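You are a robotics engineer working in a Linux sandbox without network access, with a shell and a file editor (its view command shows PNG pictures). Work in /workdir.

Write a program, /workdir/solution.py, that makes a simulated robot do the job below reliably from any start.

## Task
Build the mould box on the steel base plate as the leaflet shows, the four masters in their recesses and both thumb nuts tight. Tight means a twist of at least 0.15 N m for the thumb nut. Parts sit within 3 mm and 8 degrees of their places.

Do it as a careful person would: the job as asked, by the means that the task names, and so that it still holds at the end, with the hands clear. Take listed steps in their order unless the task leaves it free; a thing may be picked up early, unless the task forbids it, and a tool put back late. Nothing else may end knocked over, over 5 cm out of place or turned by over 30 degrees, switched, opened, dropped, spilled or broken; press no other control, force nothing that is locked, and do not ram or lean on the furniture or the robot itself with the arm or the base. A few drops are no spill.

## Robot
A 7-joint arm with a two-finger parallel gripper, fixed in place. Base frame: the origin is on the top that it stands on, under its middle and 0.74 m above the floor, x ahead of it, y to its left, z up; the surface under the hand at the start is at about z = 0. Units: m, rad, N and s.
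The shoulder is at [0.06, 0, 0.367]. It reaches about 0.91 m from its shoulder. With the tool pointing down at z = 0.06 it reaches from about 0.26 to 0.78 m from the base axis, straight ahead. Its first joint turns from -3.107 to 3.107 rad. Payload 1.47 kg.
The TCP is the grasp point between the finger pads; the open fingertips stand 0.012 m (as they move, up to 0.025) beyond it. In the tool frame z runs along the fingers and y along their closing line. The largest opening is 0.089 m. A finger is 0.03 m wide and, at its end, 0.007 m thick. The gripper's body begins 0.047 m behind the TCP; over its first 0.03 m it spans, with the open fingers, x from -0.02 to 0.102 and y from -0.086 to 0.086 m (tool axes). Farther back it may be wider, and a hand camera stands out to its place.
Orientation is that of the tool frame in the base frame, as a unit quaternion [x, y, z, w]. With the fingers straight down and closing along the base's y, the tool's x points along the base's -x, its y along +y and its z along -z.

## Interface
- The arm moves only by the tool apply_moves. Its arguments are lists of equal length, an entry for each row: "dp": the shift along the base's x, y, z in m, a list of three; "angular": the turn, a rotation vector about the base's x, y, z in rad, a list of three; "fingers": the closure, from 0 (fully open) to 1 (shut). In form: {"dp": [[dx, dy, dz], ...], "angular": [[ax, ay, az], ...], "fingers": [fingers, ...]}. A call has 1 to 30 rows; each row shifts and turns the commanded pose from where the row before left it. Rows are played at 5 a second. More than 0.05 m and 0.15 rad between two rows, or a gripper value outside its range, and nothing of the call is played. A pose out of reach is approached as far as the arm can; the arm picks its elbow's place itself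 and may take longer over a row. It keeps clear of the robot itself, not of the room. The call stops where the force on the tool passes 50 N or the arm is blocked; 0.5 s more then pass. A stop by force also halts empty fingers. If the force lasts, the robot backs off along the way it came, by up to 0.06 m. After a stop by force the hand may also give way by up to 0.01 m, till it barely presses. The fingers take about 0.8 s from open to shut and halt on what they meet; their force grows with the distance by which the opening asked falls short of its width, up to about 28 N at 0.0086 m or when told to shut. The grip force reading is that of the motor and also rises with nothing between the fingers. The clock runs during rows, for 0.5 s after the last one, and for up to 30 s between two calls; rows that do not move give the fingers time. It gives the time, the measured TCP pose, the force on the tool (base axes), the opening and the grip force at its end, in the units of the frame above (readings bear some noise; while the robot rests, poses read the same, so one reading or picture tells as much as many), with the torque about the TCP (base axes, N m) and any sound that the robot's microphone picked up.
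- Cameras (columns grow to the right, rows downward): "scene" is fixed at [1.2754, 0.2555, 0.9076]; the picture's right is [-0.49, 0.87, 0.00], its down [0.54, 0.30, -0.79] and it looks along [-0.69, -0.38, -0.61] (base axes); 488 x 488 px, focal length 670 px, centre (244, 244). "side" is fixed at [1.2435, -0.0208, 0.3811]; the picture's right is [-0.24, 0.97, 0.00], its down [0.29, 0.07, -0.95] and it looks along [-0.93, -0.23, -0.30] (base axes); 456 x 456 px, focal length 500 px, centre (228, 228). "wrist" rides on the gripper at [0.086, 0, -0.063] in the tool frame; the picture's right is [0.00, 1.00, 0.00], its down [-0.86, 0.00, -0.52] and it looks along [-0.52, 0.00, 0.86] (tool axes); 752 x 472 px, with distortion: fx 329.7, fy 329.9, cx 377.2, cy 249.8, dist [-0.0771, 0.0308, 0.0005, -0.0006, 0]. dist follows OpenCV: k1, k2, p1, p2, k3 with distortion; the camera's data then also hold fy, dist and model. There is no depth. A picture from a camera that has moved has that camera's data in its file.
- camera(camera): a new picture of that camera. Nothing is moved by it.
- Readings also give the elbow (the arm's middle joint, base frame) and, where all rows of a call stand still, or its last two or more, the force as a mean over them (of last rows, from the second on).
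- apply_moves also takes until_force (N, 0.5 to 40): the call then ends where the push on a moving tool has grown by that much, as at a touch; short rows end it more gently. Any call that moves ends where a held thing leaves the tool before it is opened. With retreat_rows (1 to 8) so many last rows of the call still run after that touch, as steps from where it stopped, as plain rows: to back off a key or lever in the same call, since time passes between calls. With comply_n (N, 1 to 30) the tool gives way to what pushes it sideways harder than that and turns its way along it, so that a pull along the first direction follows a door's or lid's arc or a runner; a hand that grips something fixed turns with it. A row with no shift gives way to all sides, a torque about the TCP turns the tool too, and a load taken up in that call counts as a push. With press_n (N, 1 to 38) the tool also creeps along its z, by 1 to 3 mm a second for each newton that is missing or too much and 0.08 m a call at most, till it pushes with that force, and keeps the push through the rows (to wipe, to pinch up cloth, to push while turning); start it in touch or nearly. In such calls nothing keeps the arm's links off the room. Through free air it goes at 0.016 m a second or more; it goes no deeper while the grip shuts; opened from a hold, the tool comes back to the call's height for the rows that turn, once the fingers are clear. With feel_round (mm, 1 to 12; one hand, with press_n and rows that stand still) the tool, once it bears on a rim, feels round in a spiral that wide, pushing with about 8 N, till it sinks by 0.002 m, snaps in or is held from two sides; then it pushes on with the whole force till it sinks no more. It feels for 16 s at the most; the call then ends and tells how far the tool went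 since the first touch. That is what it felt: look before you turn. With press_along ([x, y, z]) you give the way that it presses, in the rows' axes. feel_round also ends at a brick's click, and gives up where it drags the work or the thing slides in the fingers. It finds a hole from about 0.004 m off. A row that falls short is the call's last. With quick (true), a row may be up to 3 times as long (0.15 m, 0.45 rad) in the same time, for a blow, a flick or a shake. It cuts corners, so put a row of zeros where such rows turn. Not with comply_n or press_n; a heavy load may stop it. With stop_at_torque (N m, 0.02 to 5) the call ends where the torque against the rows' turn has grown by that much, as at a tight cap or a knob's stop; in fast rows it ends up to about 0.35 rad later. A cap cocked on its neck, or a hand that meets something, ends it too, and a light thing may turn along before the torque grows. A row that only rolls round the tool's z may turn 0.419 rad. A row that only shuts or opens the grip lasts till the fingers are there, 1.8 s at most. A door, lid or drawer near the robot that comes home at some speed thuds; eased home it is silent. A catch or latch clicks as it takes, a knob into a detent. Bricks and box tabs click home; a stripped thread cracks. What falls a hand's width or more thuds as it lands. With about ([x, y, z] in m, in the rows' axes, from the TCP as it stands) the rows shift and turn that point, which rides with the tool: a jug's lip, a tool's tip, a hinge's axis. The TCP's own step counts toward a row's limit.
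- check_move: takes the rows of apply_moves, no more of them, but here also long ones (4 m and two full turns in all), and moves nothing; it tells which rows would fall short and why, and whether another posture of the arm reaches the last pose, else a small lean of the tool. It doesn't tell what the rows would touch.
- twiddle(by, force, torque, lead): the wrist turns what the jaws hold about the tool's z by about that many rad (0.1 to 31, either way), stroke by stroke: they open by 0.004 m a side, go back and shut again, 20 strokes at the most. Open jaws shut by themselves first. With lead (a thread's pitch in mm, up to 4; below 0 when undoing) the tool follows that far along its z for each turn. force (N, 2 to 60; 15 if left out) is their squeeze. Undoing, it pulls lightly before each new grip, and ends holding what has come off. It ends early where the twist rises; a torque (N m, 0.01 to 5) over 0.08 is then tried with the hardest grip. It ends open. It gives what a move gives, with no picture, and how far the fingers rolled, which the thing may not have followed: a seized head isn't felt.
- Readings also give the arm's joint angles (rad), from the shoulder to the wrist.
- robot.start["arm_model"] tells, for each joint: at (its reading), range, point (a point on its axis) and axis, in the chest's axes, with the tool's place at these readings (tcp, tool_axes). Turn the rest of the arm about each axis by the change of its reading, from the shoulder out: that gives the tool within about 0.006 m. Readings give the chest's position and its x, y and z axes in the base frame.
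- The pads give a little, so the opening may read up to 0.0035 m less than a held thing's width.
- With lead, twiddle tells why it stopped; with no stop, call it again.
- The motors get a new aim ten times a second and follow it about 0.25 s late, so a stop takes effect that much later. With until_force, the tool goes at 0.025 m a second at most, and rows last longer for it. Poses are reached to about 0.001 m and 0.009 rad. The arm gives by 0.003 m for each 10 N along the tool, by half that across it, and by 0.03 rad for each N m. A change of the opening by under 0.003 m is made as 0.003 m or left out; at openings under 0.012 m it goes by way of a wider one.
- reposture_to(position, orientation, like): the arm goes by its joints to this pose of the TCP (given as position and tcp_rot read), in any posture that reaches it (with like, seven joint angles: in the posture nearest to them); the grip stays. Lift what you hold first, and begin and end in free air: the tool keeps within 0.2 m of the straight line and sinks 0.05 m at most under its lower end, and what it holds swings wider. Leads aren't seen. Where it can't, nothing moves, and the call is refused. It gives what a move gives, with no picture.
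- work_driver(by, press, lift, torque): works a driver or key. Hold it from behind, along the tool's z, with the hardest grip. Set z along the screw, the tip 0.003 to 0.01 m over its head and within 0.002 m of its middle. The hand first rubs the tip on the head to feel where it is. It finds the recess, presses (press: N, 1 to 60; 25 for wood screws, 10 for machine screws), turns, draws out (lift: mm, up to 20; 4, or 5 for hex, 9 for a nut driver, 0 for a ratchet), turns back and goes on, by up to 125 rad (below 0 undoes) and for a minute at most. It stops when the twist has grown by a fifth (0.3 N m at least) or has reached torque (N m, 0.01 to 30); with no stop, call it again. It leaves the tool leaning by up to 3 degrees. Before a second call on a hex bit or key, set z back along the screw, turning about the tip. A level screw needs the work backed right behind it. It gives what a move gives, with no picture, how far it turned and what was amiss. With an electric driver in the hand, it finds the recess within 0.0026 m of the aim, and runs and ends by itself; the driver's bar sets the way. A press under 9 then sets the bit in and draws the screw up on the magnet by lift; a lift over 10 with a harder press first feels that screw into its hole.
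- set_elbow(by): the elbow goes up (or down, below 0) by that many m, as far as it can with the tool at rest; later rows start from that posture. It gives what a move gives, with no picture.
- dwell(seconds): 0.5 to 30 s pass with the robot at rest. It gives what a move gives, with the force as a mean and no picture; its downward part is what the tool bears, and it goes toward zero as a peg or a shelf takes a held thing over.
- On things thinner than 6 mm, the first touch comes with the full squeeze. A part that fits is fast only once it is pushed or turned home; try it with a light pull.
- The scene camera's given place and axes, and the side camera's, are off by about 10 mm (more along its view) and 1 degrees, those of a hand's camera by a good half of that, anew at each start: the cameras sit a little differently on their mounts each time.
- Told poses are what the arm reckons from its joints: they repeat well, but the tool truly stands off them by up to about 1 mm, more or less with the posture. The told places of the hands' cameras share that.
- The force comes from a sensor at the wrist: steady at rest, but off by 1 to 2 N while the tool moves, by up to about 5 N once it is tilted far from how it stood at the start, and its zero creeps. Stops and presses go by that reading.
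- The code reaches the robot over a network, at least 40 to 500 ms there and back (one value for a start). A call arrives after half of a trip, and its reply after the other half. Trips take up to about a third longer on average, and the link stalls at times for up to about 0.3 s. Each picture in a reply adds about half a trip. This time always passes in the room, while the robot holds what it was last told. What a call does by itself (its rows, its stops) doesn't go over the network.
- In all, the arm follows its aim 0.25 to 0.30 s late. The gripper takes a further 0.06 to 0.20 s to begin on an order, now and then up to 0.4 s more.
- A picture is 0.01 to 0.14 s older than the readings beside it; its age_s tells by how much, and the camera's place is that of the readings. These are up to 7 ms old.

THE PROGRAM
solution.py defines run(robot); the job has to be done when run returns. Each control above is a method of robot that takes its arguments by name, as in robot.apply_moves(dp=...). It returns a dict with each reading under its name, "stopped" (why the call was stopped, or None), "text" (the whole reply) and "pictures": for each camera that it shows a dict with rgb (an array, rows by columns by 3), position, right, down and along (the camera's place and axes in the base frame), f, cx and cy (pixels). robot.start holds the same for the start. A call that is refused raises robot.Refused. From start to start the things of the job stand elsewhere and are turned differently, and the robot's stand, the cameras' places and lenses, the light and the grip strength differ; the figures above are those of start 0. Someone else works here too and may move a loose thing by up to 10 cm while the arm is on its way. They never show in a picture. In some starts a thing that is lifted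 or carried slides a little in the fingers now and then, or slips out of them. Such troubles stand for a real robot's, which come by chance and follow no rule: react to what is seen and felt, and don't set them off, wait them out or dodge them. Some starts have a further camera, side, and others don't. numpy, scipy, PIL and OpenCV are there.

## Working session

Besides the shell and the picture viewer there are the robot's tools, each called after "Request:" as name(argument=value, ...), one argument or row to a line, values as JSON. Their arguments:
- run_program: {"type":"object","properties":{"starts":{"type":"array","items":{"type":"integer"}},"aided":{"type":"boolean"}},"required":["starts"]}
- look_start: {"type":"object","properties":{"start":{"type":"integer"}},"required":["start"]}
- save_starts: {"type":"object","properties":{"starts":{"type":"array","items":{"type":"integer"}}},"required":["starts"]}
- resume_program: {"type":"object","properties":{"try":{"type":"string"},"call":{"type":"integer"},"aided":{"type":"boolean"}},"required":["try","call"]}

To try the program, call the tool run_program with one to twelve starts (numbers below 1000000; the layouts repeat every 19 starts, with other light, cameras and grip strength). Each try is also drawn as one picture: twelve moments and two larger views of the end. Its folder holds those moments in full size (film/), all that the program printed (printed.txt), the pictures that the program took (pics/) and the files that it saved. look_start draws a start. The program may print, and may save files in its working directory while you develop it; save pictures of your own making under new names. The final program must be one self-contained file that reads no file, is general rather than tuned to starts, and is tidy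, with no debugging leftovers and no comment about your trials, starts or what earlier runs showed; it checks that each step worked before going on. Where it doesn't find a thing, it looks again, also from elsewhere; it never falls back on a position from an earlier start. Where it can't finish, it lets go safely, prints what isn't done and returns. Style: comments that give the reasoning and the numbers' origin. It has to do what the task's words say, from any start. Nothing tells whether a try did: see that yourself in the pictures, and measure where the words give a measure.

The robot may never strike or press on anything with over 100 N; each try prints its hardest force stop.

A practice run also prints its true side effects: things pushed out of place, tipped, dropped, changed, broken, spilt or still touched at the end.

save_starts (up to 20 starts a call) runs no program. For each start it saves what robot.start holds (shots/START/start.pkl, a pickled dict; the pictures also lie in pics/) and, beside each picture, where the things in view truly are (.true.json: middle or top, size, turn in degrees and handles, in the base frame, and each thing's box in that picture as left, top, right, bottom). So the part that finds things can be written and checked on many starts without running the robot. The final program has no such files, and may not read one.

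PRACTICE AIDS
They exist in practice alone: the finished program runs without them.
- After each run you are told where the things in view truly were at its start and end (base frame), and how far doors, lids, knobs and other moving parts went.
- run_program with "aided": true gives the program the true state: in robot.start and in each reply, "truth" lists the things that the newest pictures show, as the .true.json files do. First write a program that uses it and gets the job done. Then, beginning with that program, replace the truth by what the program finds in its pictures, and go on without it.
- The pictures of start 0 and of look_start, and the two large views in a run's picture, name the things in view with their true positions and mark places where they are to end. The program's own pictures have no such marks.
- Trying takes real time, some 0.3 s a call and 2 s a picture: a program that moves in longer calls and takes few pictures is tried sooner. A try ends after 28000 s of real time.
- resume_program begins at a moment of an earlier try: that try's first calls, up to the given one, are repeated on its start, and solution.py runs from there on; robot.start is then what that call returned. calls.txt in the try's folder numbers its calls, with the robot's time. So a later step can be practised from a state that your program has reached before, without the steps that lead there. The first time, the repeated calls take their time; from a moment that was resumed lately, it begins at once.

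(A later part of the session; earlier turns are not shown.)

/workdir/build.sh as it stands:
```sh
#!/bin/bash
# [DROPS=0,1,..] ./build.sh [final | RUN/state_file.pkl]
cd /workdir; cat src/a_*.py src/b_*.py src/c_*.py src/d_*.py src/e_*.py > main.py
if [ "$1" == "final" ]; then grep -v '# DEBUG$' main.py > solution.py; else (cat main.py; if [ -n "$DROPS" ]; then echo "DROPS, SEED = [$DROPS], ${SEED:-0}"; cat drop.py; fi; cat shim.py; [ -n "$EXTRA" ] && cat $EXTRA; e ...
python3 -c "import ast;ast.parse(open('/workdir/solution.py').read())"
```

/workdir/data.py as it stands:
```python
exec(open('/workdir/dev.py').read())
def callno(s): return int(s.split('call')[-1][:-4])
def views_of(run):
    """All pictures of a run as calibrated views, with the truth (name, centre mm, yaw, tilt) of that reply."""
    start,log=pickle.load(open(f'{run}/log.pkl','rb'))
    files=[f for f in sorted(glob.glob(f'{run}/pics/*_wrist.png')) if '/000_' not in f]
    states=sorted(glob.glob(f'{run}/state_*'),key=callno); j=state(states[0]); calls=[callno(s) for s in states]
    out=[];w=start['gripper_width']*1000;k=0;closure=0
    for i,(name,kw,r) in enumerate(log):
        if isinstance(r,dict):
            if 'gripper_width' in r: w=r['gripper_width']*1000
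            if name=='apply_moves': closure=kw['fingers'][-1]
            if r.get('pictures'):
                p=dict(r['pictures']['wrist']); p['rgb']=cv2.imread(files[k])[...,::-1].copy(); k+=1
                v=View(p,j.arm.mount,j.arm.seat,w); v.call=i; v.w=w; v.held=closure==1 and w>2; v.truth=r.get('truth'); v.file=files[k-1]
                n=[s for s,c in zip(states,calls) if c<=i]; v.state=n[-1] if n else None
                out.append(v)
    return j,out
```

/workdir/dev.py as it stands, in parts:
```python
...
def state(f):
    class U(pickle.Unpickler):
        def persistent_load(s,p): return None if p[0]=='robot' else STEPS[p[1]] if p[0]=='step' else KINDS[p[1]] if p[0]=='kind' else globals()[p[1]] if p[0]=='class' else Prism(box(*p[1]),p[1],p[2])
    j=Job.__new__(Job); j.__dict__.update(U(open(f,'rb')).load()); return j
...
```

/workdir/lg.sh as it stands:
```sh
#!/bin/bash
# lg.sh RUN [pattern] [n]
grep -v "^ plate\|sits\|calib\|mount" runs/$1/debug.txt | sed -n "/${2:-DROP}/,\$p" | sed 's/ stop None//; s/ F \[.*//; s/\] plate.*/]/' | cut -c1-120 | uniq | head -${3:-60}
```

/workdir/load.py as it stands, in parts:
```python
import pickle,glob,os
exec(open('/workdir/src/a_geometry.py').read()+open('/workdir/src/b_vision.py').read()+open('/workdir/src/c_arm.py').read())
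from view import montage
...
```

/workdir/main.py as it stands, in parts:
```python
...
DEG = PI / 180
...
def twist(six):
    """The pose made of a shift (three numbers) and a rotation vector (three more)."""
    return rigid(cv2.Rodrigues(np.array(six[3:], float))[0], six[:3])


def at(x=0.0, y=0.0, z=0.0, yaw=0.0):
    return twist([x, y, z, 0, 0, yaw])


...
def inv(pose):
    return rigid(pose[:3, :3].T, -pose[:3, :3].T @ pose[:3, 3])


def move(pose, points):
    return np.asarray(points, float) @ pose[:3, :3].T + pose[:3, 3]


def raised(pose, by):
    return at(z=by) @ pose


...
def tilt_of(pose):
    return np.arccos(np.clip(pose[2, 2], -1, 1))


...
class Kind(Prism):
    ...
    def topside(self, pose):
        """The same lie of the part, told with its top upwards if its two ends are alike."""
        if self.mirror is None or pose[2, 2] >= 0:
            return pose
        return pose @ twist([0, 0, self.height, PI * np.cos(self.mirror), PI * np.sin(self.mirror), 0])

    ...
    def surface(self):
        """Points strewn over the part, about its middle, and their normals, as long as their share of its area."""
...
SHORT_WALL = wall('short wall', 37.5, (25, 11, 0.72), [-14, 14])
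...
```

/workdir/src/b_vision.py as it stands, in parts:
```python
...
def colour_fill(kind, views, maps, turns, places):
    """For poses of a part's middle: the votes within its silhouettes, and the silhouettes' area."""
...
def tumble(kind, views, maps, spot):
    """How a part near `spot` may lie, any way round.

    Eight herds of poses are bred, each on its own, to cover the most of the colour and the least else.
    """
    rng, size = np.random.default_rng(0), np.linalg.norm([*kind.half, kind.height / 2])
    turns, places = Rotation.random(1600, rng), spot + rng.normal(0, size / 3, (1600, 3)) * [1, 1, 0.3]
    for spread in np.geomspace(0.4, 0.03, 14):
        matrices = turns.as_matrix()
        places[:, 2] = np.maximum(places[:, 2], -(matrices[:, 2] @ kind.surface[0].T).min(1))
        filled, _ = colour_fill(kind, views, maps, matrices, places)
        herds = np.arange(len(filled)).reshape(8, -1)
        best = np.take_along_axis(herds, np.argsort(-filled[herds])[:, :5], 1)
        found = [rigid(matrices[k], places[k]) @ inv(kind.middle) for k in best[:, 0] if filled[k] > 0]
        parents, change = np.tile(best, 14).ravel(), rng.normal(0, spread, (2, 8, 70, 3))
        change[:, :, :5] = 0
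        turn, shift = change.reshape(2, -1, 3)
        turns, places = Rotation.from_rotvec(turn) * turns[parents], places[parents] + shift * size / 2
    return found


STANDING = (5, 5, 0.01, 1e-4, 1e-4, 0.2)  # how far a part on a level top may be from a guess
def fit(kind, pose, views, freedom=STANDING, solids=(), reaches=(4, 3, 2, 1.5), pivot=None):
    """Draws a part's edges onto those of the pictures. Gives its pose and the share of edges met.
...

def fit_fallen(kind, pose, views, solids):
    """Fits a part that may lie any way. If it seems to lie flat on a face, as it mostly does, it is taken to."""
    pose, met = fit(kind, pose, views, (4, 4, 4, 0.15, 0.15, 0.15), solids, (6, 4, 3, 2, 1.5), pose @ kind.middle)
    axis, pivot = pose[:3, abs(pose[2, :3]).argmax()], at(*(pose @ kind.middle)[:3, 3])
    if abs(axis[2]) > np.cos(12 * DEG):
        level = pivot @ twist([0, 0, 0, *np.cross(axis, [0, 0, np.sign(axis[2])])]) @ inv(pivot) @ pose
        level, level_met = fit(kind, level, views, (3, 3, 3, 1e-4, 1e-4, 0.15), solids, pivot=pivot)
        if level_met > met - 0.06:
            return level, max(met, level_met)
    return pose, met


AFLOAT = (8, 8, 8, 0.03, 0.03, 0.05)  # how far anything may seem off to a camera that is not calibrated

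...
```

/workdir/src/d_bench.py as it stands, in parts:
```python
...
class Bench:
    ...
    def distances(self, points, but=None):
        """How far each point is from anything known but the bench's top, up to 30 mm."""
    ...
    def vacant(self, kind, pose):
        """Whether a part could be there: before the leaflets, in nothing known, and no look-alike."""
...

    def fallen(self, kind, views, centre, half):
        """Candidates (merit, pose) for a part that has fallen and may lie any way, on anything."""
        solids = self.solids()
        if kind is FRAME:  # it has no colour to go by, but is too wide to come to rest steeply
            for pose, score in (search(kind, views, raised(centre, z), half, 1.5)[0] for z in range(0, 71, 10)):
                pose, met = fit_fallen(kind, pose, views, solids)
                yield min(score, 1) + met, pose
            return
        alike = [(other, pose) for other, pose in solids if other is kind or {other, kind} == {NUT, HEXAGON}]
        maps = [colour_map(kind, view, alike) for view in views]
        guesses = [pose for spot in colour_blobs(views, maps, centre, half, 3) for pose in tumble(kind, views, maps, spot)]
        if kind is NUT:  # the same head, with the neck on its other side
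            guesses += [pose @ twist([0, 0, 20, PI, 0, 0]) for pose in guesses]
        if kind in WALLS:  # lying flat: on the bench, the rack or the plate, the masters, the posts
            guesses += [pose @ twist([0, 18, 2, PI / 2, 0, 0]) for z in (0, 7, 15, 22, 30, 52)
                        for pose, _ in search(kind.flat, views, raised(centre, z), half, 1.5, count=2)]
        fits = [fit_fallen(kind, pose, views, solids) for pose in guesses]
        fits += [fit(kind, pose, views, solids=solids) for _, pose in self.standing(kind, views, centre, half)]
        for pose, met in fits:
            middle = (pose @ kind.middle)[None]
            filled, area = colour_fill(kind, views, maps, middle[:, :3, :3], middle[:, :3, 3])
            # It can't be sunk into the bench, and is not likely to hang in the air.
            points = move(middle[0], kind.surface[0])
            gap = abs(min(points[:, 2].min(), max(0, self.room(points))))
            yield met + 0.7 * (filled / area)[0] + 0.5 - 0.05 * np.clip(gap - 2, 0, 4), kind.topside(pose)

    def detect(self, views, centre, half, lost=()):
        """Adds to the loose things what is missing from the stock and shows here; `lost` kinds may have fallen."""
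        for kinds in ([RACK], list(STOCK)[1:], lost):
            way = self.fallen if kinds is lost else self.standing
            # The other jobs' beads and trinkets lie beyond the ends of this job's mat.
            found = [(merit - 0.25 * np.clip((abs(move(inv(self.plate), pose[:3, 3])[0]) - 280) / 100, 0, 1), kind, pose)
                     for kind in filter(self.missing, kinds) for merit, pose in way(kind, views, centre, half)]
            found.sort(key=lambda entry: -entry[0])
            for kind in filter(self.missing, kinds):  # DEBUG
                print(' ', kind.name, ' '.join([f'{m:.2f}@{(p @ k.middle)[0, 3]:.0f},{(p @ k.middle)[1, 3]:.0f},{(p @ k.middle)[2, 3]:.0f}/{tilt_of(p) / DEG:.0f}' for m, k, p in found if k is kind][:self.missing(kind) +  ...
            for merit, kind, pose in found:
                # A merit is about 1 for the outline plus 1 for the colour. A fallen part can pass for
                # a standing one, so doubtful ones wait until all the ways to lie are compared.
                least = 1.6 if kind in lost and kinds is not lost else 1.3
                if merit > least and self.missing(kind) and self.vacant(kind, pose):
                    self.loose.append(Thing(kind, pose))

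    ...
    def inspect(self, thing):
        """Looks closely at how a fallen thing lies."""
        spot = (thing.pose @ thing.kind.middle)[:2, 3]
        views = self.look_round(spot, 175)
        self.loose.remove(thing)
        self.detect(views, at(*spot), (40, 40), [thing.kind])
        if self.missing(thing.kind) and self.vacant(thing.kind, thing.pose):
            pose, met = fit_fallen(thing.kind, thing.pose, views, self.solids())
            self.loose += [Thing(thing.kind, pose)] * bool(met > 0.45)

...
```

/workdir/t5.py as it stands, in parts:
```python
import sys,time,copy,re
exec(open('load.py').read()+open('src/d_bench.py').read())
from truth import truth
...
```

```bash
cd /workdir; g(){ echo "== $1"; ./lg.sh 019_start$1 "DROP short" 900 | grep -v "  rack\|  long wall\|corner post\|thumb nut\|/0$\|near: met 0.[6-9]\|held\|lower" | sed -n '/awkward\|rests/,$p' | awk '/^  short wall/{last=$3; next} /cost/{print "   wall", last, $NF; next} {print}' | tr -s ' ' | tr '\n' ';' | cut -c1-${2:-1500}; echo; }; for s in 26 29 31 32 33; do g $s; done; g 34 2500 | cut -c700-
```

```text
== 26
 awkward 4.2 of 468; ground -4.0; grip 36.0 of 36 err [-0. 0. 0.3];DROP short wall [ 7. -10. 22.] 26;Trying again: dropped for practice.; wall 1.74@349,-155,11/86 1431; awkward inf of 314; drag [ 6. 34.] lean 0; near: met 0.12 moved [-1.1 -0.1 -0. ] 0.3;Trying again: the short wall is not where it was seen.; wall 1.74@349,-155,9/90 1510; awkward 5.0 of 468; ground -1.9; grip 36.0 of 36 err [ 0.1 -0.9 0.5]; rests [inf inf 6.6 5.8 inf inf inf inf]; put down at [ 309. -149. 17.] tilt 90 tool 0; down -0.2; wall 1.77@310,-131,20/89 1606; near: met 0.51 moved [-0.7 -0.1 1.2] 2.6; grip 0.0 of 4 err [0.3 0.3 0.4];Trying again: the fingers did not get the short wall.; wall 1.75@307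,-139,12/86 1702; awkward 3.0 of 468; ground -3.8; grip 36.0 of 36 err [-0.5 0.2 0.3]; rests [inf inf inf inf inf inf inf inf]; put down at [411. -67. 5.] tilt 90 tool 0; down -0.9; wall 1.81@394,-60,3/90 1800; awkward 1.9 of 42; ground -1.1; grip 36.0 of 36 err [0.4 0. 0.7]; rests [inf inf inf inf inf inf inf inf]; put down at [379. -50. 3.] tilt 90 tool 0; down 0.2; wall 1.87@394,-60,2/90 1893; awkward 1.9 of 30; ground -0.8; grip 36.0 of 36 err [ 0.1 -0.4 0.8]; rests [inf inf inf inf inf inf inf inf]; put down at [379. -50. 3.] tilt 90 tool 0; down 0.3; wall 1.86@394,-59,2/90 1990; awkward 1.9 of 30; ground -0.7; grip 36.4 of 36 err [0. 0.4 0.6]; rests [inf inf inf inf inf inf inf inf]; put down at [379. -50. 3.] tilt 90 tool 0; down 0.2; wall 1.86@393,-59,2/90 2087; awkward 1.9 of 30; ground -0.6; grip 3

== 29
 awkward 2.4 of 394; ground -4.0; grip 36.0 of 36 err [-0.1 -0.1 0.6];DROP short wall [-26. 10. 25.] 29;Trying again: dropped for practice.; wall 1.65@307,-344,17/89 1644; awkward 5.1 of 464; ground -1.5; grip 36.0 of 36 err [ 0.2 -0.7 0.6]; rests [9.2 8.5 inf inf inf inf 8. 8.4]; put down at [ 262. -254. 17.] tilt 90 tool 0;Trying again: the part slipped out of the fingers.; wall 1.83@249,-243,10/69 1744; awkward 5.8 of 2; ground -1.1; grip 36.0 of 36 err [ 0.2 0.1 -0.3]; rests [inf inf inf inf inf inf inf inf]; put down at [ 346. -210. 2.] tilt 90 tool 4; down 1.0; wall 1.84@329,-205,2/90 1848; awkward 1.6 of 30; ground -0.2; grip 36.0 of 36 err [ 0.2 -0.7 0.1]; rests [inf inf inf inf inf inf inf inf]; put down at [ 312. -200. 3.] tilt 90 tool 0; down 0.7; wall 1.84@329,-205,2/90 1948; awkward 1.5 of 18; ground -0.1; grip 36.0 of 36 err [-0.1 0. 0.8]; rests [inf inf inf inf inf inf inf inf]; put down at [ 346. -210. 3.] tilt 90 tool 0; down 0.4; wall 1.88@329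,-205,2/90 2046; awkward 1.6 of 18; ground -0.4; grip 36.0 of 36 err [ 0.1 -0.2 0.7]; rests [inf inf inf inf inf inf inf inf]; put down at [ 312. -200. 3.] tilt 90 tool 0; down 0.5; wall 1.87@329,-206,2/90 2150; awkward 1.5 of 18; ground -0.1; grip 36.0 of 36 err [0.2 0.1 0.4]; rests [inf inf inf inf inf inf inf inf]; put down at [ 346. -210. 3.] tilt 90 tool 0; down 0.2; wall 1.83@329,-205,2/90 2254; awkward 1.6 of 18; ground -0.4; grip 36.0 of 36 err [ 0.3 -0.2 0.6]; rests [inf inf inf inf inf inf inf inf]; put down a

== 31
 awkward 6.5 of 468; ground -1.3; grip 36.1 of 36 err [ 0. -0.3 0.5];DROP short wall [32. 12. 10.] 31;Trying again: dropped for practice.; wall 1.59@276,-295,18/90 1127; awkward 5.0 of 468; ground -2.5; grip 36.1 of 36 err [ 0. -0.2 0.5]; rests [inf inf inf inf 7.4 7.8 8.6 8.9]; put down at [ 222. -273. 17.] tilt 90 tool 0; down -0.3; wall 1.73@204,-273,18/90 1222; near: met 0.57 moved [0.5 0. 0.8] 0.5; grip 0.0 of 4 err [-0.1 -0.4 0.2];Trying again: the fingers did not get the short wall.; wall 1.61@231,-271,18/90 1309; awkward 4.7 of 468; ground -2.6; grip 36.1 of 36 err [ 0.2 -0.5 0.7]; rests [inf inf inf inf 7.4 7.8 8.3 8.6]; put down at [ 222. -273. 17.] tilt 90 tool 0;Trying again: the part slipped out of the fingers.; wall 1.72@230,-267,10/90 1391; awkward 4.7 of 468; ground -2.7; grip 36.1 of 36 err [-0.1 -0.6 0.5]; rests [inf inf inf inf 7.4 7.8 9. 9.3]; put down at [ 222. -273. 17.] tilt 90 tool 0; down 0.0; wall 1.70@203,-274,17/90 1481; grip 0.0 of 4 err [0.2 0.5 0.5];Trying again: the fingers did not get the short wall.; wall 1.77@222,-268,12/90 1570; awkward inf of 0;Trying again: the short wall cannot be reached.; wall 1.86@221,-268,8/71 1639; awkward inf of 0;Trying again: the short wall cannot be reached.; wall 1.75@224,-268,12/90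 1709; awkward 5.7 of 466; near: met 0.41 moved [-0.9 0.1 -0.9] 1.7; ground -2.1; grip 0.0 of 36 err [0.2 0. 1.7];Trying again: the fingers did not get the short wall.; wall 1.68@243,-267,11/65 1793; awkward inf of 424; drag [-27. -2

== 32
 awkward inf of 468; awkward 3.4 of 312; grip 3.9 of 4 err [-0.2 -0.1 -0. ]; rests [ 6.1 6.2 10.6]; put down at [ 209. -280. 6.] tilt 0 tool 10; down -0.0; wall 914; grip 3.9 of 4 err [ 0.1 -0.3 -0.3]; wall 1.55@197,-220,20/89 1022; awkward 4.7 of 468; ground -3.3; grip 36.1 of 36 err [ 0.4 -0.2 0.6];DROP short wall [-10. 6. 2.] 32;Trying again: dropped for practice.; wall 1.64@200,-205,18/90 1111; awkward 4.5 of 468; ground -2.7; grip 36.1 of 36 err [-0.1 0.2 0.5]; rests [inf inf inf inf 7.5 inf inf inf]; put down at [ 176. -234. 17.] tilt 90 tool 0; down -0.2; wall 1.60@157,-234,19/90 1210; near: met 0.54 moved [-0.3 0. 0.2] 0.3; grip 0.0 of 4 err [ 0.4 -0.4 0.3];Trying again: the fingers did not get the short wall.; wall 1.65@183,-231,11/61 1303; awkward 4.2 of 468; ground -3.8; grip 36.1 of 36 err [0.1 0.2 0.7]; rests [inf inf inf inf 7.1 8.3 inf inf]; put down at [ 175. -234. 17.] tilt 90 tool 0; down -0.4; wall 1.62@157,-233,18/90 1398; near: met 0.54 moved [ 0.5 0. -0.3] 1.2; grip 0.0 of 4 err [-0.4 -0.2 -0. ];Trying again: the fingers did not get the short wall.; wall 1.70@194,-230,12/89 1494; awkward inf of 222; drag [-35. 0.] lean 0; near: met 0.44 moved [ 0.4 0. -0.1] -1.2; touch -1.7; dragged; wall 1.56@188,-231,11/64 1586; awkward inf of 306; drag [ -6. -34.] lean 20; touch 3.0; dragged; wall 1.62@188,-239,14/73 1675; awkward inf of 222; drag [ -6. -34.] lean 0; near: met 0.42 moved [-0.5 -0.1 -0.4] -2.2; touch -1.7; dragged; wall 1.63@187,-243,13/73 1763; awkwar

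== 33
 awkward 3.8 of 468; near: met 0.56 moved [ 0.7 -0. -0.8] 0.5; ground -4.2; grip 0.0 of 36 err [-0. 0.9 1.6];Trying again: the fingers did not get the short wall.; wall 1.63@279,-331,1/90 1211; awkward 4.5 of 468; ground -2.4; grip 35.9 of 36 err [-0.1 0.3 0.9];DROP short wall [20. 10. 23.] 33;Trying again: dropped for practice.; wall 1.53@284,-295,17/90 1306; awkward 5.4 of 468; near: met 0.55 moved [ 1.1 -0. 2.9] 3.1; ground -2.1; grip 35.9 of 36 err [-0.3 0.1 1. ]; rests [inf inf 8.8 8.6 6.9 7.7 inf inf]; put down at [ 236. -344. 17.] tilt 90 tool 0; down -0.7; wall 1.67@218,-347,19/90 1407; near: met 0.53 moved [ 0.3 0. -0.4] 0.3; grip 0.0 of 4 err [-0. -0.6 0.2];Trying again: the fingers did not get the short wall.; wall 1.72@229,-345,15/89 1500; awkward 5.9 of 430; near: met 0.25 moved [-1. 0.1 1.7] -0.7;Trying again: the short wall is not where it was seen.; wall 1.77@229,-342,10/90 1579; awkward 4.4 of 468; ground -3.2; grip 35.9 of 36 err [ 0.2 -0.4 0.8]; rests [inf inf 8.2 8.4 6.8 8.2 inf inf]; put down at [ 236. -344. 17.] tilt 90 tool 0; down -0.8; wall 1.75@218,-348,15/78 1681; awkward inf of 340; drag [-27. -22.] lean 20; near: met 0.57 moved [-0.4 -0.1 -0.5] 0.0; touch -3.9; dragged; wall 1.71@216,-348,18/90 1772; grip 0.0 of 4 err [ 0.6 -0.7 0.2];Trying again: the fingers did not get the short wall.; wall 1.81@230,-343,5/90 1866; awkward 4.3 of 468; near: met 0.53 moved [0.7 0. 0.2] 0.0; ground -3.7; grip 35.9 of 36 err [ 0.2 -0.2 0.6]; rests [inf inf 8.2 8.4 


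ll 1.75@341,-227,2/90 1542; awkward inf of 18; drag [-6. 34.] lean 20; touch 5.1; dragged; wall 1.80@341,-223,2/90 1630; awkward inf of 18; drag [-6. 34.] lean 20; touch 5.5; dragged; wall 1.74@340,-217,2/90 1716; awkward inf of 18; drag [-6. 34.] lean 0; touch 0.1; dragged; wall 1.75@339,-211,2/90 1801; awkward inf of 18; drag [ 6. -34.] lean 0; touch -0.3; dragged; wall 1.77@342,-221,2/90 1885; awkward inf of 30; drag [-6. 34.] lean 0; touch -0.3; dragged; wall 1.78@341,-215,2/90 1972; awkward inf of 18; drag [-6. 34.] lean 0; touch -0.0; dragged;Not done: the same step keeps failing;
```

```bash
cd /workdir; cat > tr.py <<'E'
import pickle,sys,numpy as np
from scipy.spatial.transform import Rotation as R
np.set_printoptions(suppress=True,linewidth=200)
run,name,t0,t1=sys.argv[1],sys.argv[2],float(sys.argv[3]),float(sys.argv[4])
s,l=pickle.load(open(f'runs/{run}/log.pkl','rb'))
for i,(n,kw,r) in enumerate(l):
    if isinstance(r,dict) and 'position' in r and t0<=r['time_s']<=t1:
        p=np.array(r['position'])*1000; M=R.from_quat(r['tcp_rot']).as_matrix()
        T=sorted([t for t in r.get('truth') or [] if name in t['name']],key=lambda t:np.linalg.norm(np.array(t['centre'])*1000-p))[:1]
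        print(i,n[:5],round(r['time_s']),p.round(1),'z',M[:,2].round(2),'w',round(r['gripper_width']*1000,1),'F',r['force'],(r['stopped'] or '')[:12],*[((np.array(t['centre'])*1000).round().tolist(),t['yaw'],t['tilt']) for t in T])
E
python3 tr.py 019_start31 "short wall" 1484 1512; echo; python3 tr.py 019_start34 "short wall" 1895 1915
```

```text
784 apply 1491 [ 193.8 -292.6  112.1] z [ 0.  0. -1.] w 20.0 F [0.2, 0.1, -0.3]  ([203.0, -273.0, 17.0], -85.0, 90)
785 apply 1492 [ 193.8 -292.6  112.1] z [ 0.  0. -1.] w 20.0 F [0.4, 0.2, -0.3]  ([203.0, -273.0, 17.0], -85.0, 90)
786 apply 1494 [ 143.4 -264.6   78.8] z [ 0.  0. -1.] w 20.0 F [0.6, 0.1, -0.3]  ([203.0, -273.0, 17.0], -85.0, 90)
787 repos 1497 [ 143.4 -265.1   79. ] z [ 0.  0. -1.] w 20.0 F [0.4, 0.3, -0.4]  ([203.0, -273.0, 17.0], -85.0, 90)
788 apply 1500 [ 142.9 -264.7   59.8] z [ 0.76  0.06 -0.64] w 20.0 F [0.2, 0.7, 1.1]  ([203.0, -273.0, 17.0], -85.0, 90)
790 apply 1502 [ 161.9 -262.9   44. ] z [ 0.76  0.06 -0.64] w 20.0 F [0.2, 0.6, 1.1]  ([203.0, -273.0, 17.0], -85.0, 90)
791 apply 1504 [ 176.5 -262.1   30.9] z [ 0.76  0.06 -0.64] w 20.0 F [0.0, 0.7, 1.1]  ([203.0, -273.0, 17.0], -85.0, 90)
792 apply 1508 [ 185.3 -260.4   56.3] z [ 0.76  0.06 -0.64] w 20.0 F [0.1, 0.8, 1.0]  ([213.0, -271.0, 26.0], -86.0, 57)
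793 apply 1509 [ 185.3 -260.3   56.3] z [ 0.76  0.06 -0.64] w 0.0 F [0.1, 0.6, 0.9]  ([224.0, -270.0, 17.0], -85.0, 90)
794 apply 1511 [ 185.3 -260.3   56.3] z [ 0.76  0.06 -0.64] w 20.0 F [0.2, 0.6, 1.0]  ([224.0, -270.0, 17.0], -85.0, 90)

929 apply 1897 [ 340.3 -241.1  112.3] z [ 0. -0. -1.] w 0.0 F [-0.5, -0.6, 0.0]  ([341.0, -221.0, 2.0], 95.0, 90)
930 apply 1898 [ 340.3 -241.1  112.3] z [ 0. -0. -1.] w 0.0 F [-0.4, -0.5, 0.0]  ([341.0, -221.0, 2.0], 95.0, 90)
931 apply 1899 [ 340.9 -222.    77.9] z [ 0.  0. -1.] w 0.0 F [-0.4, -0.5, -0.1]  ([341.0, -221.0, 2.0], 95.0, 90)
932 repos 1902 [ 340.7 -222.1   77.8] z [ 0. -0. -1.] w 0.0 F [-0.4, -0.3, -0.3]  ([341.0, -221.0, 2.0], 95.0, 90)
933 apply 1903 [ 341.2 -222.4   59. ] z [ 0. -0. -1.] w 0.0 F [-0.5, -0.5, -0.3]  ([341.0, -221.0, 2.0], 95.0, 90)
935 apply 1905 [ 341.  -222.    37.4] z [ 0. -0. -1.] w 0.0 F [-0.6, -0.4, -0.4]  ([341.0, -221.0, 2.0], 95.0, 90)
936 apply 1909 [ 340.6 -222.3   28.5] z [ 0. -0. -1.] w 0.0 F [-0.9, -0.7, 0.3] stopped in r ([341.0, -222.0, 2.0], 94.0, 90)
937 apply 1912 [ 334.7 -187.3   28.6] z [ 0. -0. -1.] w 0.0 F [-0.5, -0.8, -0.1]  ([341.0, -216.0, 2.0], 95.0, 90)
938 apply 1914 [ 333.9 -187.2   58.6] z [ 0. -0. -1.] w 0.0 F [-1.0, -0.5, -0.3]  ([341.0, -216.0, 2.0], 95.0, 90)
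```

```bash
cd /workdir; python3 tr.py 019_start31 "short wall" 1318 1342 | cut -c1-150; echo; python3 tr.py 019_start29 "short wall" 1660 1685| cut -c1-150
```

```text
693 apply 1319 [ 224.8 -289.7  112. ] z [ 0. -0. -1.] w 46.0 F [0.4, 0.3, -0.2]  ([231.0, -270.0, 17.0], -85.0, 90)
694 apply 1320 [ 224.8 -289.7  112. ] z [ 0. -0. -1.] w 46.0 F [0.4, 0.4, -0.3]  ([231.0, -270.0, 17.0], -85.0, 90)
695 apply 1322 [ 233.1 -285.2   77.3] z [ 0.  0. -1.] w 46.0 F [0.4, 0.4, -0.3]  ([231.0, -270.0, 17.0], -85.0, 90)
696 repos 1325 [ 232.8 -285.4   76.9] z [-0.  0. -1.] w 46.0 F [0.4, 0.3, -0.3]  ([231.0, -270.0, 17.0], -85.0, 90)
697 apply 1326 [ 232.4 -285.3   65.2] z [-0.  0. -1.] w 46.0 F [0.5, 0.5, 0.1]  ([231.0, -270.0, 17.0], -85.0, 90)
699 apply 1328 [ 233.1 -286.    51. ] z [-0.  0. -1.] w 46.0 F [0.6, 0.3, 0.0]  ([231.0, -270.0, 17.0], -85.0, 90)
700 apply 1329 [ 232.6 -285.9   43.7] z [-0.  0. -1.] w 46.0 F [0.5, 0.5, -0.1]  ([231.0, -270.0, 17.0], -85.0, 90)
701 apply 1332 [ 232.6 -285.5   38.6] z [-0.  0. -1.] w 46.0 F [0.3, 0.5, 0.2] stopped in r ([231.0, -270.0, 17.0], -85.0, 90)
702 apply 1333 [ 232.6 -285.6   38.6] z [-0.  0. -1.] w 46.0 F [0.3, 0.4, 0.2]  ([231.0, -270.0, 17.0], -85.0, 90)
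703 apply 1334 [ 232.8 -286.    39.8] z [ 0. -0. -1.] w 36.1 F [0.6, -0.3, 1.9]  ([231.0, -270.0, 17.0], -85.0, 90)
704 apply 1336 [ 232.7 -284.9   58.7] z [-0.  0. -1.] w 34.8 F [0.5, 0.3, -0.3]  ([233.0, -269.0, 17.0], -84.0, 90)
705 apply 1336 [ 232.7 -285.2   62.1] z [-0.  0. -1.] w 0.0 F [0.2, 0.7, -0.5] stopped in r ([233.0, -269.0, 17.0], -84.0, 90)
706 apply 1338 [ 232.7 -284.9   62.3] z [ 0. -0. -1.] w 29.9 F [0.6, 0.3, -0.2]  ([233.0, -269.0, 17.0], -84.0, 90)
707 apply 1339 [ 232.8 -285.4   78.4] z [ 0. -0. -1.] w 29.9 F [0.5, 0.2, -0.4]  ([233.0, -269.0, 17.0], -84.0, 90)
708 apply 1342 [ 202.1 -291.9  197.2] z [ 0. -0. -1.] w 29.9 F [0.5, 0.4, -0.3]  ([233.0, -269.0, 17.0], -84.0, 90)

783 apply 1660 [ 305.8 -344.4   77. ] z [-0.  0. -1.] w 46.0 F [-0.5, -0.5, 0.1]  ([307.0, -344.0, 17.0], 129.0, 90)
784 repos 1664 [ 305.7 -345.1   76.8] z [ 0.  0. -1.] w 46.0 F [-0.6, -0.4, 0.1]  ([307.0, -344.0, 17.0], 129.0, 90)
785 apply 1665 [ 305.9 -345.1   65.4] z [ 0.02  0.01 -1.  ] w 46.0 F [-0.5, -0.7, 0.2]  ([307.0, -344.0, 17.0], 129.0, 90)
787 apply 1667 [ 305.8 -344.5   50.9] z [ 0.02  0.01 -1.  ] w 46.0 F [-0.6, -0.3, 0.2]  ([307.0, -344.0, 17.0], 129.0, 90)
788 apply 1668 [ 306.5 -343.9   42.9] z [ 0.02  0.01 -1.  ] w 46.0 F [-0.6, -0.3, 0.3]  ([307.0, -344.0, 17.0], 129.0, 90)
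789 apply 1671 [ 306.4 -343.9   38.8] z [ 0.02  0.01 -1.  ] w 46.0 F [-0.3, -0.4, 0.5] stopped in r ([307.0, -344.0, 17.0], 129.0, 90)
790 apply 1672 [ 306.4 -343.9   38.8] z [ 0.02  0.01 -1.  ] w 46.0 F [-0.4, -0.3, 0.6]  ([307.0, -344.0, 17.0], 129.0, 90)
791 apply 1674 [ 306.6 -344.6   39.9] z [ 0.02  0.01 -1.  ] w 36.0 F [-1.0, -0.2, 3.2]  ([307.0, -344.0, 17.0], 128.0, 90)
792 apply 1675 [ 305.5 -344.2   59.3] z [ 0.02  0.01 -1.  ] w 36.0 F [-0.4, -0.5, -0.2]  ([306.0, -344.0, 36.0], 128.0, 90)
793 apply 1677 [ 305.6 -344.9   79.2] z [-0.  0. -1.] w 36.0 F [-0.3, -0.3, 0.1]  ([306.0, -344.0, 56.0], 128.0, 91)
794 apply 1679 [ 260.7 -272.4   79.3] z [ 0.  0. -1.] w 36.0 F [-0.5, -0.5, 0.0]  ([261.0, -272.0, 56.0], 129.0, 91)
795 repos 1681 [ 260.8 -272.8   79.2] z [ 0.  0. -1.] w 0.0 F [-0.5, -0.6, 0.2] the held thi ([249.0, -243.0, 10.0], 163.0, 107)
796 apply 1682 [ 261.  -272.6   79.2] z [ 0.  0. -1.] w 30.0 F [-0.3, -0.6, 0.1]  ([249.0, -243.0, 10.0], 163.0, 107)
797 apply 1684 [ 261.  -272.6   79.2] z [ 0.  0. -1.] w 30.0 F [-0.5, -0.6, 0.1]  ([249.0, -243.0, 10.0], 163.0, 107)
```

```bash
cd /workdir; python3 - <<'E'
p='src/b_vision.py'; s=open(p).read()
old=s[s.index("def fit_fallen("):s.index("AFLOAT = (8")]
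s=s.replace(old,"")
open(p,'w').write(s)
p='src/d_bench.py'; s=open(p).read()
s=s.replace("""    def fallen(self, kind, views, centre, half):""",'''    def gaps(self, kind, pose):
        """How far the points of a part are from the bench or what stands on it, lowest point first."""
        points = move(pose @ kind.middle, kind.surface[0])
        points = points[points[:, 2].argsort()]
        return np.minimum(points[:, 2], self.distances(points))

    def fit_fallen(self, kind, pose, views):
        """Fits a part that may lie any way. Most come to rest flat on a face, so that is tried as well."""
        solids = self.solids()
        pose, met = fit(kind, pose, views, (4, 4, 4, 0.15, 0.15, 0.15), solids, (6, 4, 3, 2, 1.5), pose @ kind.middle)
        axis, pivot = pose[:3, abs(pose[2, :3]).argmax()], at(*(pose @ kind.middle)[:3, 3])
        level = pivot @ twist([0, 0, 0, *np.cross(axis, [0, 0, np.sign(axis[2])])]) @ inv(pivot) @ pose
        lifts = np.arange(-8, 8.1)
        misfits = [abs(np.sort(self.gaps(kind, raised(level, lift)))[12]) + 0.01 * abs(lift) for lift in lifts]
        if abs(axis[2]) > np.cos(15 * DEG) and min(misfits) < 1:
            level, level_met = fit(kind, raised(level, lifts[np.argmin(misfits)]), views, STANDING, solids, pivot=pivot)
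            if level_met > met - 0.08:
                return level, level_met + 0.08
        return pose, met

    def fallen(self, kind, views, centre, half):''')
s=s.replace("pose, met = fit_fallen(kind, pose, views, solids)","pose, met = self.fit_fallen(kind, pose, views)")
s=s.replace("fits = [fit_fallen(kind, pose, views, solids) for pose in guesses]","fits = [self.fit_fallen(kind, pose, views) for pose in guesses]")
s=s.replace("fit_fallen(thing.kind, thing.pose, views, self.solids())","self.fit_fallen(thing.kind, thing.pose, views)")
old=s[s.index("            # It can't be sunk into the bench"):s.index("    def detect(")]
s=s.replace(old,"""            # It can't be sunk into anything, and is not likely to hang in the air.
            astray = np.clip(abs(self.gaps(kind, pose).min()) - 1.5, 0, 4)
            yield met + 0.7 * (filled / area)[0] + 0.45 - 0.07 * astray, kind.topside(pose)

""")
s=s.replace("for z in (0, 7, 15, 22, 30, 52)","for z in (0, 7, 15, 25, 52)")
open(p,'w').write(s)
E
./build.sh; cat > ew.py <<'E'
exec(open('data.py').read())
import io,contextlib
from multiprocessing import Pool
cv2.setNumThreads(1)
if os.environ.get('X'): exec(open(os.environ['X']).read())
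def one(run):
    j,V=views_of(run); out=[]; seen=set()
    for st in sorted(glob.glob(run+'/state_*'),key=callno):
        W=[v for v in V if v.state==st]
        if len(W)<6 or any(v.held for v in W[:6]): continue
        T=[t for v in W[:6] for t in v.truth if t['name']=='short wall' and t['tilt']>3]
        if not T: continue
        t=T[0]; key=tuple(np.round(np.array(t['centre'])*200))
        if key in seen or (t['centre'][2]<0.004 and 'flat' in seen): continue
        seen.add(key); c=np.array(t['centre'])*1000
        if c[2]<4: seen.add('flat')
        l=f"{run[-2:]} {callno(st)} z{c[2]:.0f}/{t['tilt']}"
        for S,h in ((W[:3],140),(W[3:6],40)):
            j=state(st); j.load=None; j.loose=[x for x in j.loose if x.kind is not SHORT_WALL or (tilt_of(x.pose)<0.01 and np.linalg.norm((x.pose@x.kind.middle)[:3,3]-c)>10)]
            F=sorted([f for f in j.fallen(SHORT_WALL,S,at(*c[:2]+5),(h,h))],key=lambda f:-f[0]); F=[f for f in F if j.vacant(SHORT_WALL,f[1])]
            m,p=F[0]; e=(p@SHORT_WALL.middle)[:3,3]-c; a=tilt_of(p)/DEG
            l+=f" | {'ok ' if np.linalg.norm(e)<2.2 and abs(a-min(t['tilt'],180-t['tilt']))<5 else 'BAD'} {m:.2f} {e.round(1)} {a:.0f}"
        out.append(l)
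    return out
if __name__=='__main__':
    R=sum(Pool(2).map(one,sorted(glob.glob('runs/019_*'))),[])
    for l in R:
        if 'BAD' in l or os.environ.get('V'): print(l)
    print(len(R),sum(l.split('|')[1].startswith(' ok') for l in R),sum(l.split('|')[2].startswith(' ok') for l in R))
E
time timeout 570 python3 ew.py
```

```text
26 501 z24/9 | BAD 0.38 [-91.8 131.6   6.3] 84 | BAD 1.14 [-96.8 101.4  44.6] 83
26 552 z17/90 | BAD 0.92 [-186.8 -134.4   21.8] 33 | BAD 0.52 [ 70.  106.7  59.8] 59
26 603 z17/90 | BAD 0.81 [110.2 -57.8  62.8] 50 | BAD 1.12 [109.5 -49.6  35.9] 35
26 701 z17/90 | BAD 1.16 [-97.2 161.8   2.7] 71 | BAD 0.05 [ 44.6 -17.6  -1.8] 90
26 785 z17/90 | BAD 1.49 [  8.5 -15.    0.1] 90 | BAD 1.55 [ 2.2 -2.7 -0.1] 90
26 828 z17/90 | BAD 1.12 [-4. 31. -1.] 90 | BAD 1.28 [-2.4 -3.5  0.3] 90
26 878 z2/90 | BAD 0.81 [ 75.  -68.4  51.1] 86 | BAD 1.06 [-3.1 13.8 20. ] 70
29 550 z13/91 | BAD 0.50 [108.1 114.3 -11.6] 90 | BAD 1.06 [-74.4 -40.8  27.8] 81
29 703 z13/91 | BAD 0.85 [147.4 -13.1  18.8] 42 | BAD 0.33 [109.5  14.7  39.5] 52
29 751 z17/90 | BAD 0.59 [-126.7 -112.8  -15.2] 90 | BAD 0.82 [120.  -25.6  68.6] 74
29 797 z10/107 | BAD 0.75 [   8.9 -133.4   33.8] 78 | BAD 0.86 [ 3.7 72.1 14.8] 16
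29 847 z2/90 | BAD 0.97 [-76.7 200.   42.1] 48 | BAD 0.44 [-18.8  -2.9   3.4] 82
31 369 z17/90 | BAD 0.23 [-37.2 -48.6  -0.2] 90 | BAD 0.58 [104.3 -30.4  81.8] 71
31 570 z17/90 | BAD 1.12 [-61.2  37.8  -0.2] 90 | BAD 0.92 [  9.3 -47.3  34.7] 86
31 620 z17/90 | BAD 1.40 [34.9 -7.7 -0.5] 90 | BAD 1.14 [ 2.8  0.6 -0.2] 90
31 663 z17/90 | BAD 1.13 [-77.1   2.9   3. ] 20 | BAD 1.08 [-1.  -5.8 -0.6] 90
31 707 z17/90 | BAD 1.16 [18.4 31.9  0.2] 90 | BAD 1.01 [-3.2 -1.3 -0.1] 90
31 754 z17/90 | BAD 0.86 [48.6  4.6 20.7] 34 | BAD 1.11 [ 2.2 -4.2 -0.4] 90
31 797 z17/90 | BAD 0.92 [-75.7  52.4  14. ] 33 | BAD 0.98 [ 2.3 -5.  -0.3] 90
31 903 z17/90 | BAD 1.29 [-18.7 -34.4  19. ] 63 | BAD 0.67 [31.9  7.5 -0.2] 37
31 944 z17/90 | BAD 1.29 [ -3.2 -75.4   0.1] 90 | BAD 0.72 [ 18.3 -31.5   0.2] 90
32 278 z17/90 | BAD 0.68 [ 103.5 -158.9   15.4] 67 | BAD 0.16 [-32.9 -12.8  -0.5] 90
32 508 z17/90 | BAD 1.34 [-14.8 -39.    0.1] 90 | BAD 0.72 [-0.7 36.6 -0.4] 90
32 558 z17/90 | BAD 0.18 [ 51.5 -15.5   7. ] 0 | BAD 0.87 [ 23.7 -16.5   0. ] 90
32 601 z17/90 | BAD 1.21 [-61.6  -9.4  -1. ] 90 | BAD 0.80 [ -0.9 -17.6   2.2] 78
32 648 z17/90 | BAD 0.99 [-4.4 21.  24.2] 63 | BAD 0.57 [13.6  2.7  3.8] 7
32 691 z17/90 | BAD 1.16 [-96.   13.6  21.3] 84 | BAD 0.50 [ -7.2 -35.8   7.5] 41
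32 732 z17/90 | BAD 1.14 [-49.2  10.4  -0.5] 90 | BAD 0.62 [ 8.7  8.1 16.3] 0
32 773 z17/90 | BAD 1.38 [-36.8 -27.4  28. ] 86 | BAD 0.60 [ -8.3 -39.9  21.9] 82
32 814 z17/90 | BAD 1.11 [-45.2 -24.1  30.7] 80 | BAD 0.51 [-24.  -27.7  -0.1] 90
32 855 z17/90 | BAD 1.12 [-21.3 -45.1   9.3] 89 | BAD 0.67 [ 26.1 -30.5  -0.5] 90
32 905 z2/90 | BAD 0.90 [-20.  -10.7  30.5] 80 | BAD 0.83 [ 13.3 -18.6  15.9] 26
33 353 z17/90 | BAD 0.44 [ 122.8 -115.8  -15.4] 90 | BAD 0.20 [16.  18.2  0.1] 90
33 550 z17/90 | BAD 0.92 [10.5 25.9  0. ] 90 | BAD 1.13 [ -0.3 -92.   24.1] 45
33 597 z17/90 | BAD 1.40 [ -2.  -60.6   0.3] 90 | ok  1.28 [-0.4 -2.  -0.2] 90
33 647 z17/90 | BAD 0.96 [158.5 -94.6   6.4] 41 | BAD 1.02 [-3.9  0.2 -0.3] 90
33 690 z17/90 | BAD 1.10 [-19.1 -33.    0.4] 90 | BAD 0.83 [ 7. -1. 28.] 80
33 815 z17/90 | BAD 1.09 [-69.8  -5.   21. ] 75 | BAD 1.12 [ 1.4 -2.7  0.2] 90
33 858 z17/90 | BAD 1.19 [-39.2 -24.9  -6.4] 85 | BAD 1.21 [ 2.2 -2.9  0.5] 90
34 289 z12/97 | BAD 0.91 [ -54.3 -186.6   78. ] 26 | BAD 0.79 [-13.8 -19.   15.2] 20
34 489 z2/90 | BAD 0.96 [-54.7  90.9  14.5] 90 | BAD 1.18 [ 1.6 -0.1 15.4] 35
41 0 1
real	8m14.258s
user	15m15.933s
sys	0m39.614s
```

```bash
cd /workdir; ls runs/019_start31/pics/*_wrist.png | sed 's/.*\///' | tr '\n' ' ' | cut -c1-300; ls runs/019_start31/pics/*_wrist.png | wc -l; python3 -c "
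import pickle
s,l=pickle.load(open('runs/019_start31/log.pkl','rb')); print(sum(1 for n,k,r in l if isinstance(r,dict) and r.get('pictures')))"; ls runs/019_start31/pics/ | sort -n | tail -3
```

```text
000_wrist.png 008_wrist.png 015_wrist.png 021_wrist.png 027_wrist.png 029_wrist.png 035_wrist.png 041_wrist.png 048_wrist.png 054_wrist.png 061_wrist.png 067_wrist.png 073_wrist.png 076_wrist.png 084_wrist.png 094_wrist.png 1003_wrist.png 100_wrist.png 1013_wrist.png 1019_wrist.png 1024_wrist.png 10
177
176
1118_wrist.png
1125_wrist.json
1125_wrist.png
```

```bash
cd /workdir; sed -i "s|sorted(glob.glob(f'{run}/pics/\*_wrist.png'))|sorted(glob.glob(f'{run}/pics/*_wrist.png'),key=lambda f:int(f.split('/')[-1].split('_')[0]))|" data.py; python3 - <<'E'
p='src/b_vision.py'; s=open(p).read()
s=s.replace("        filled, _ = colour_fill(kind, views, maps, matrices, places)","        filled, area = colour_fill(kind, views, maps, matrices, places)")
s=s.replace("for k in best[:, 0] if filled[k] > 0]","for k in best[:, 0] if filled[k] > 0.15 * area[k]]")
open(p,'w').write(s)
p='src/d_bench.py'; s=open(p).read()
s=s.replace("""        lifts = np.arange(-8, 8.1)
        misfits = [abs(np.sort(self.gaps(kind, raised(level, lift)))[12]) + 0.01 * abs(lift) for lift in lifts]
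        if abs(axis[2]) > np.cos(15 * DEG) and min(misfits) < 1:
            level, level_met = fit(kind, raised(level, lifts[np.argmin(misfits)]), views, STANDING, solids, pivot=pivot)
            if level_met > met - 0.08:
""","""        if abs(axis[2]) > np.cos(15 * DEG):
            misfit, lift = min((abs(np.percentile(self.gaps(kind, raised(level, lift)), 4)) + 0.01 * abs(lift), lift)
                               for lift in range(-8, 9))
            level, level_met = fit(kind, raised(level, lift), views, STANDING, solids, pivot=pivot)
            if misfit < 1 and level_met > met - 0.08:
""")
s=s.replace('''what stands on it, lowest point first."""''','''what stands on it."""''').replace("        points = points[points[:, 2].argsort()]\n","")
open(p,'w').write(s)
E
./build.sh; time timeout 575 python3 ew.py
```

```text
real	9m35.025s
user	0m1.343s
sys	0m0.251s
```

```bash
cd /workdir; ls; wc -l src/*.py; cat build.sh; cat drop.py; cat lg.sh
```

```text
__pycache__
build.sh
data.py
dev.py
drop.py
ev.py
ew.py
explib.py
g2.py
lg.sh
load.py
m1.py
m2.py
m3.py
m4.py
m5.py
m6.py
main.py
meas.py
mk.py
mkdrop.py
n1.py
n2.py
p1.py
par2.pkl
par3.pkl
pics
q1.py
q2.py
q3.py
q4.py
r1.py
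r2.py
r3.py
r4.py
r5.py
runs
shim.py
shots
slides.py
slips.py
solution.py
src
src_v1
src_v2
src_v3
start0
t1.py
t10.py
t11.py
t12.py
t13.py
t14.py
t15.py
t16.py
t17.py
t18.py
t19.py
t2.py
t20.py
t3.py
t4.py
t5.py
t6.py
t7.py
t8.py
t9.py
tr.py
truth.py
view.py
vw.py
w1.py
x_dropall.py
  379 src/a_geometry.py
  284 src/b_vision.py
  119 src/c_arm.py
  319 src/d_bench.py
  576 src/e_job.py
 1677 total
#!/bin/bash
# [DROPS=0,1,..] ./build.sh [final | RUN/state_file.pkl]
cd /workdir; cat src/a_*.py src/b_*.py src/c_*.py src/d_*.py src/e_*.py > main.py
if [ "$1" == "final" ]; then grep -v '# DEBUG$' main.py > solution.py; else (cat main.py; if [ -n "$DROPS" ]; then echo "DROPS, SEED = [$DROPS], ${SEED:-0}"; cat drop.py; fi; cat shim.py; [ -n "$EXTRA" ] && cat $EXTRA; echo "RESUME = '$1'") > solution.py; fi
python3 -c "import ast;ast.parse(open('/workdir/solution.py').read())"


# ---- practice: let parts go in the air, to try the recovery
_take, _dropped, _rng = Job.take, set(), np.random.default_rng(SEED + int(__import__('os').getcwd().split('start')[-1].split('/')[0] or 0) if 'start' in __import__('os').getcwd() else SEED)
_start, EARLY = int(__import__('os').getcwd().split('start')[-1].split('/')[0] or 0) if 'start' in __import__('os').getcwd() else 0, 30
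def _dropping(self, thing, grasp):
    _take(self, thing, grasp)
    n = len(self.built)
    if n in DROPS and n not in _dropped and (n >= 8 or _start < EARLY):
        _dropped.add(n); arm = self.arm
        arm.line(raised(arm.pose, 35), 10)
        up = arm.pose
        t = np.r_[_rng.uniform(-1, 1, 2) * [0.6, 0.55], _rng.uniform(-0.5, 0.5)]
        if thing.kind is FRAME: t *= 0.3
        if thing.kind in WALLS: t[1] *= 0.4
        goal = at(*_rng.uniform(-20, 20, 2), 10) @ up @ twist([0, 0, 0, *t])
        if arm.posture(goal) is not None and self.room(move(goal, self.hull())) > 3: arm.line(goal, 10)
        print(f'DROP {thing.kind.name} {(t / DEG).round()} {_start}')
        arm.fingers(70)
        arm.line(raised(up, 20), 10)
        raise Slip('dropped for practice')
Job.take = _dropping
#!/bin/bash
# lg.sh RUN [pattern] [n]
grep -v "^ plate\|sits\|calib\|mount" runs/$1/debug.txt | sed -n "/${2:-DROP}/,\$p" | sed 's/ stop None//; s/ F \[.*//; s/\] plate.*/]/' | cut -c1-120 | uniq | head -${3:-60}
```

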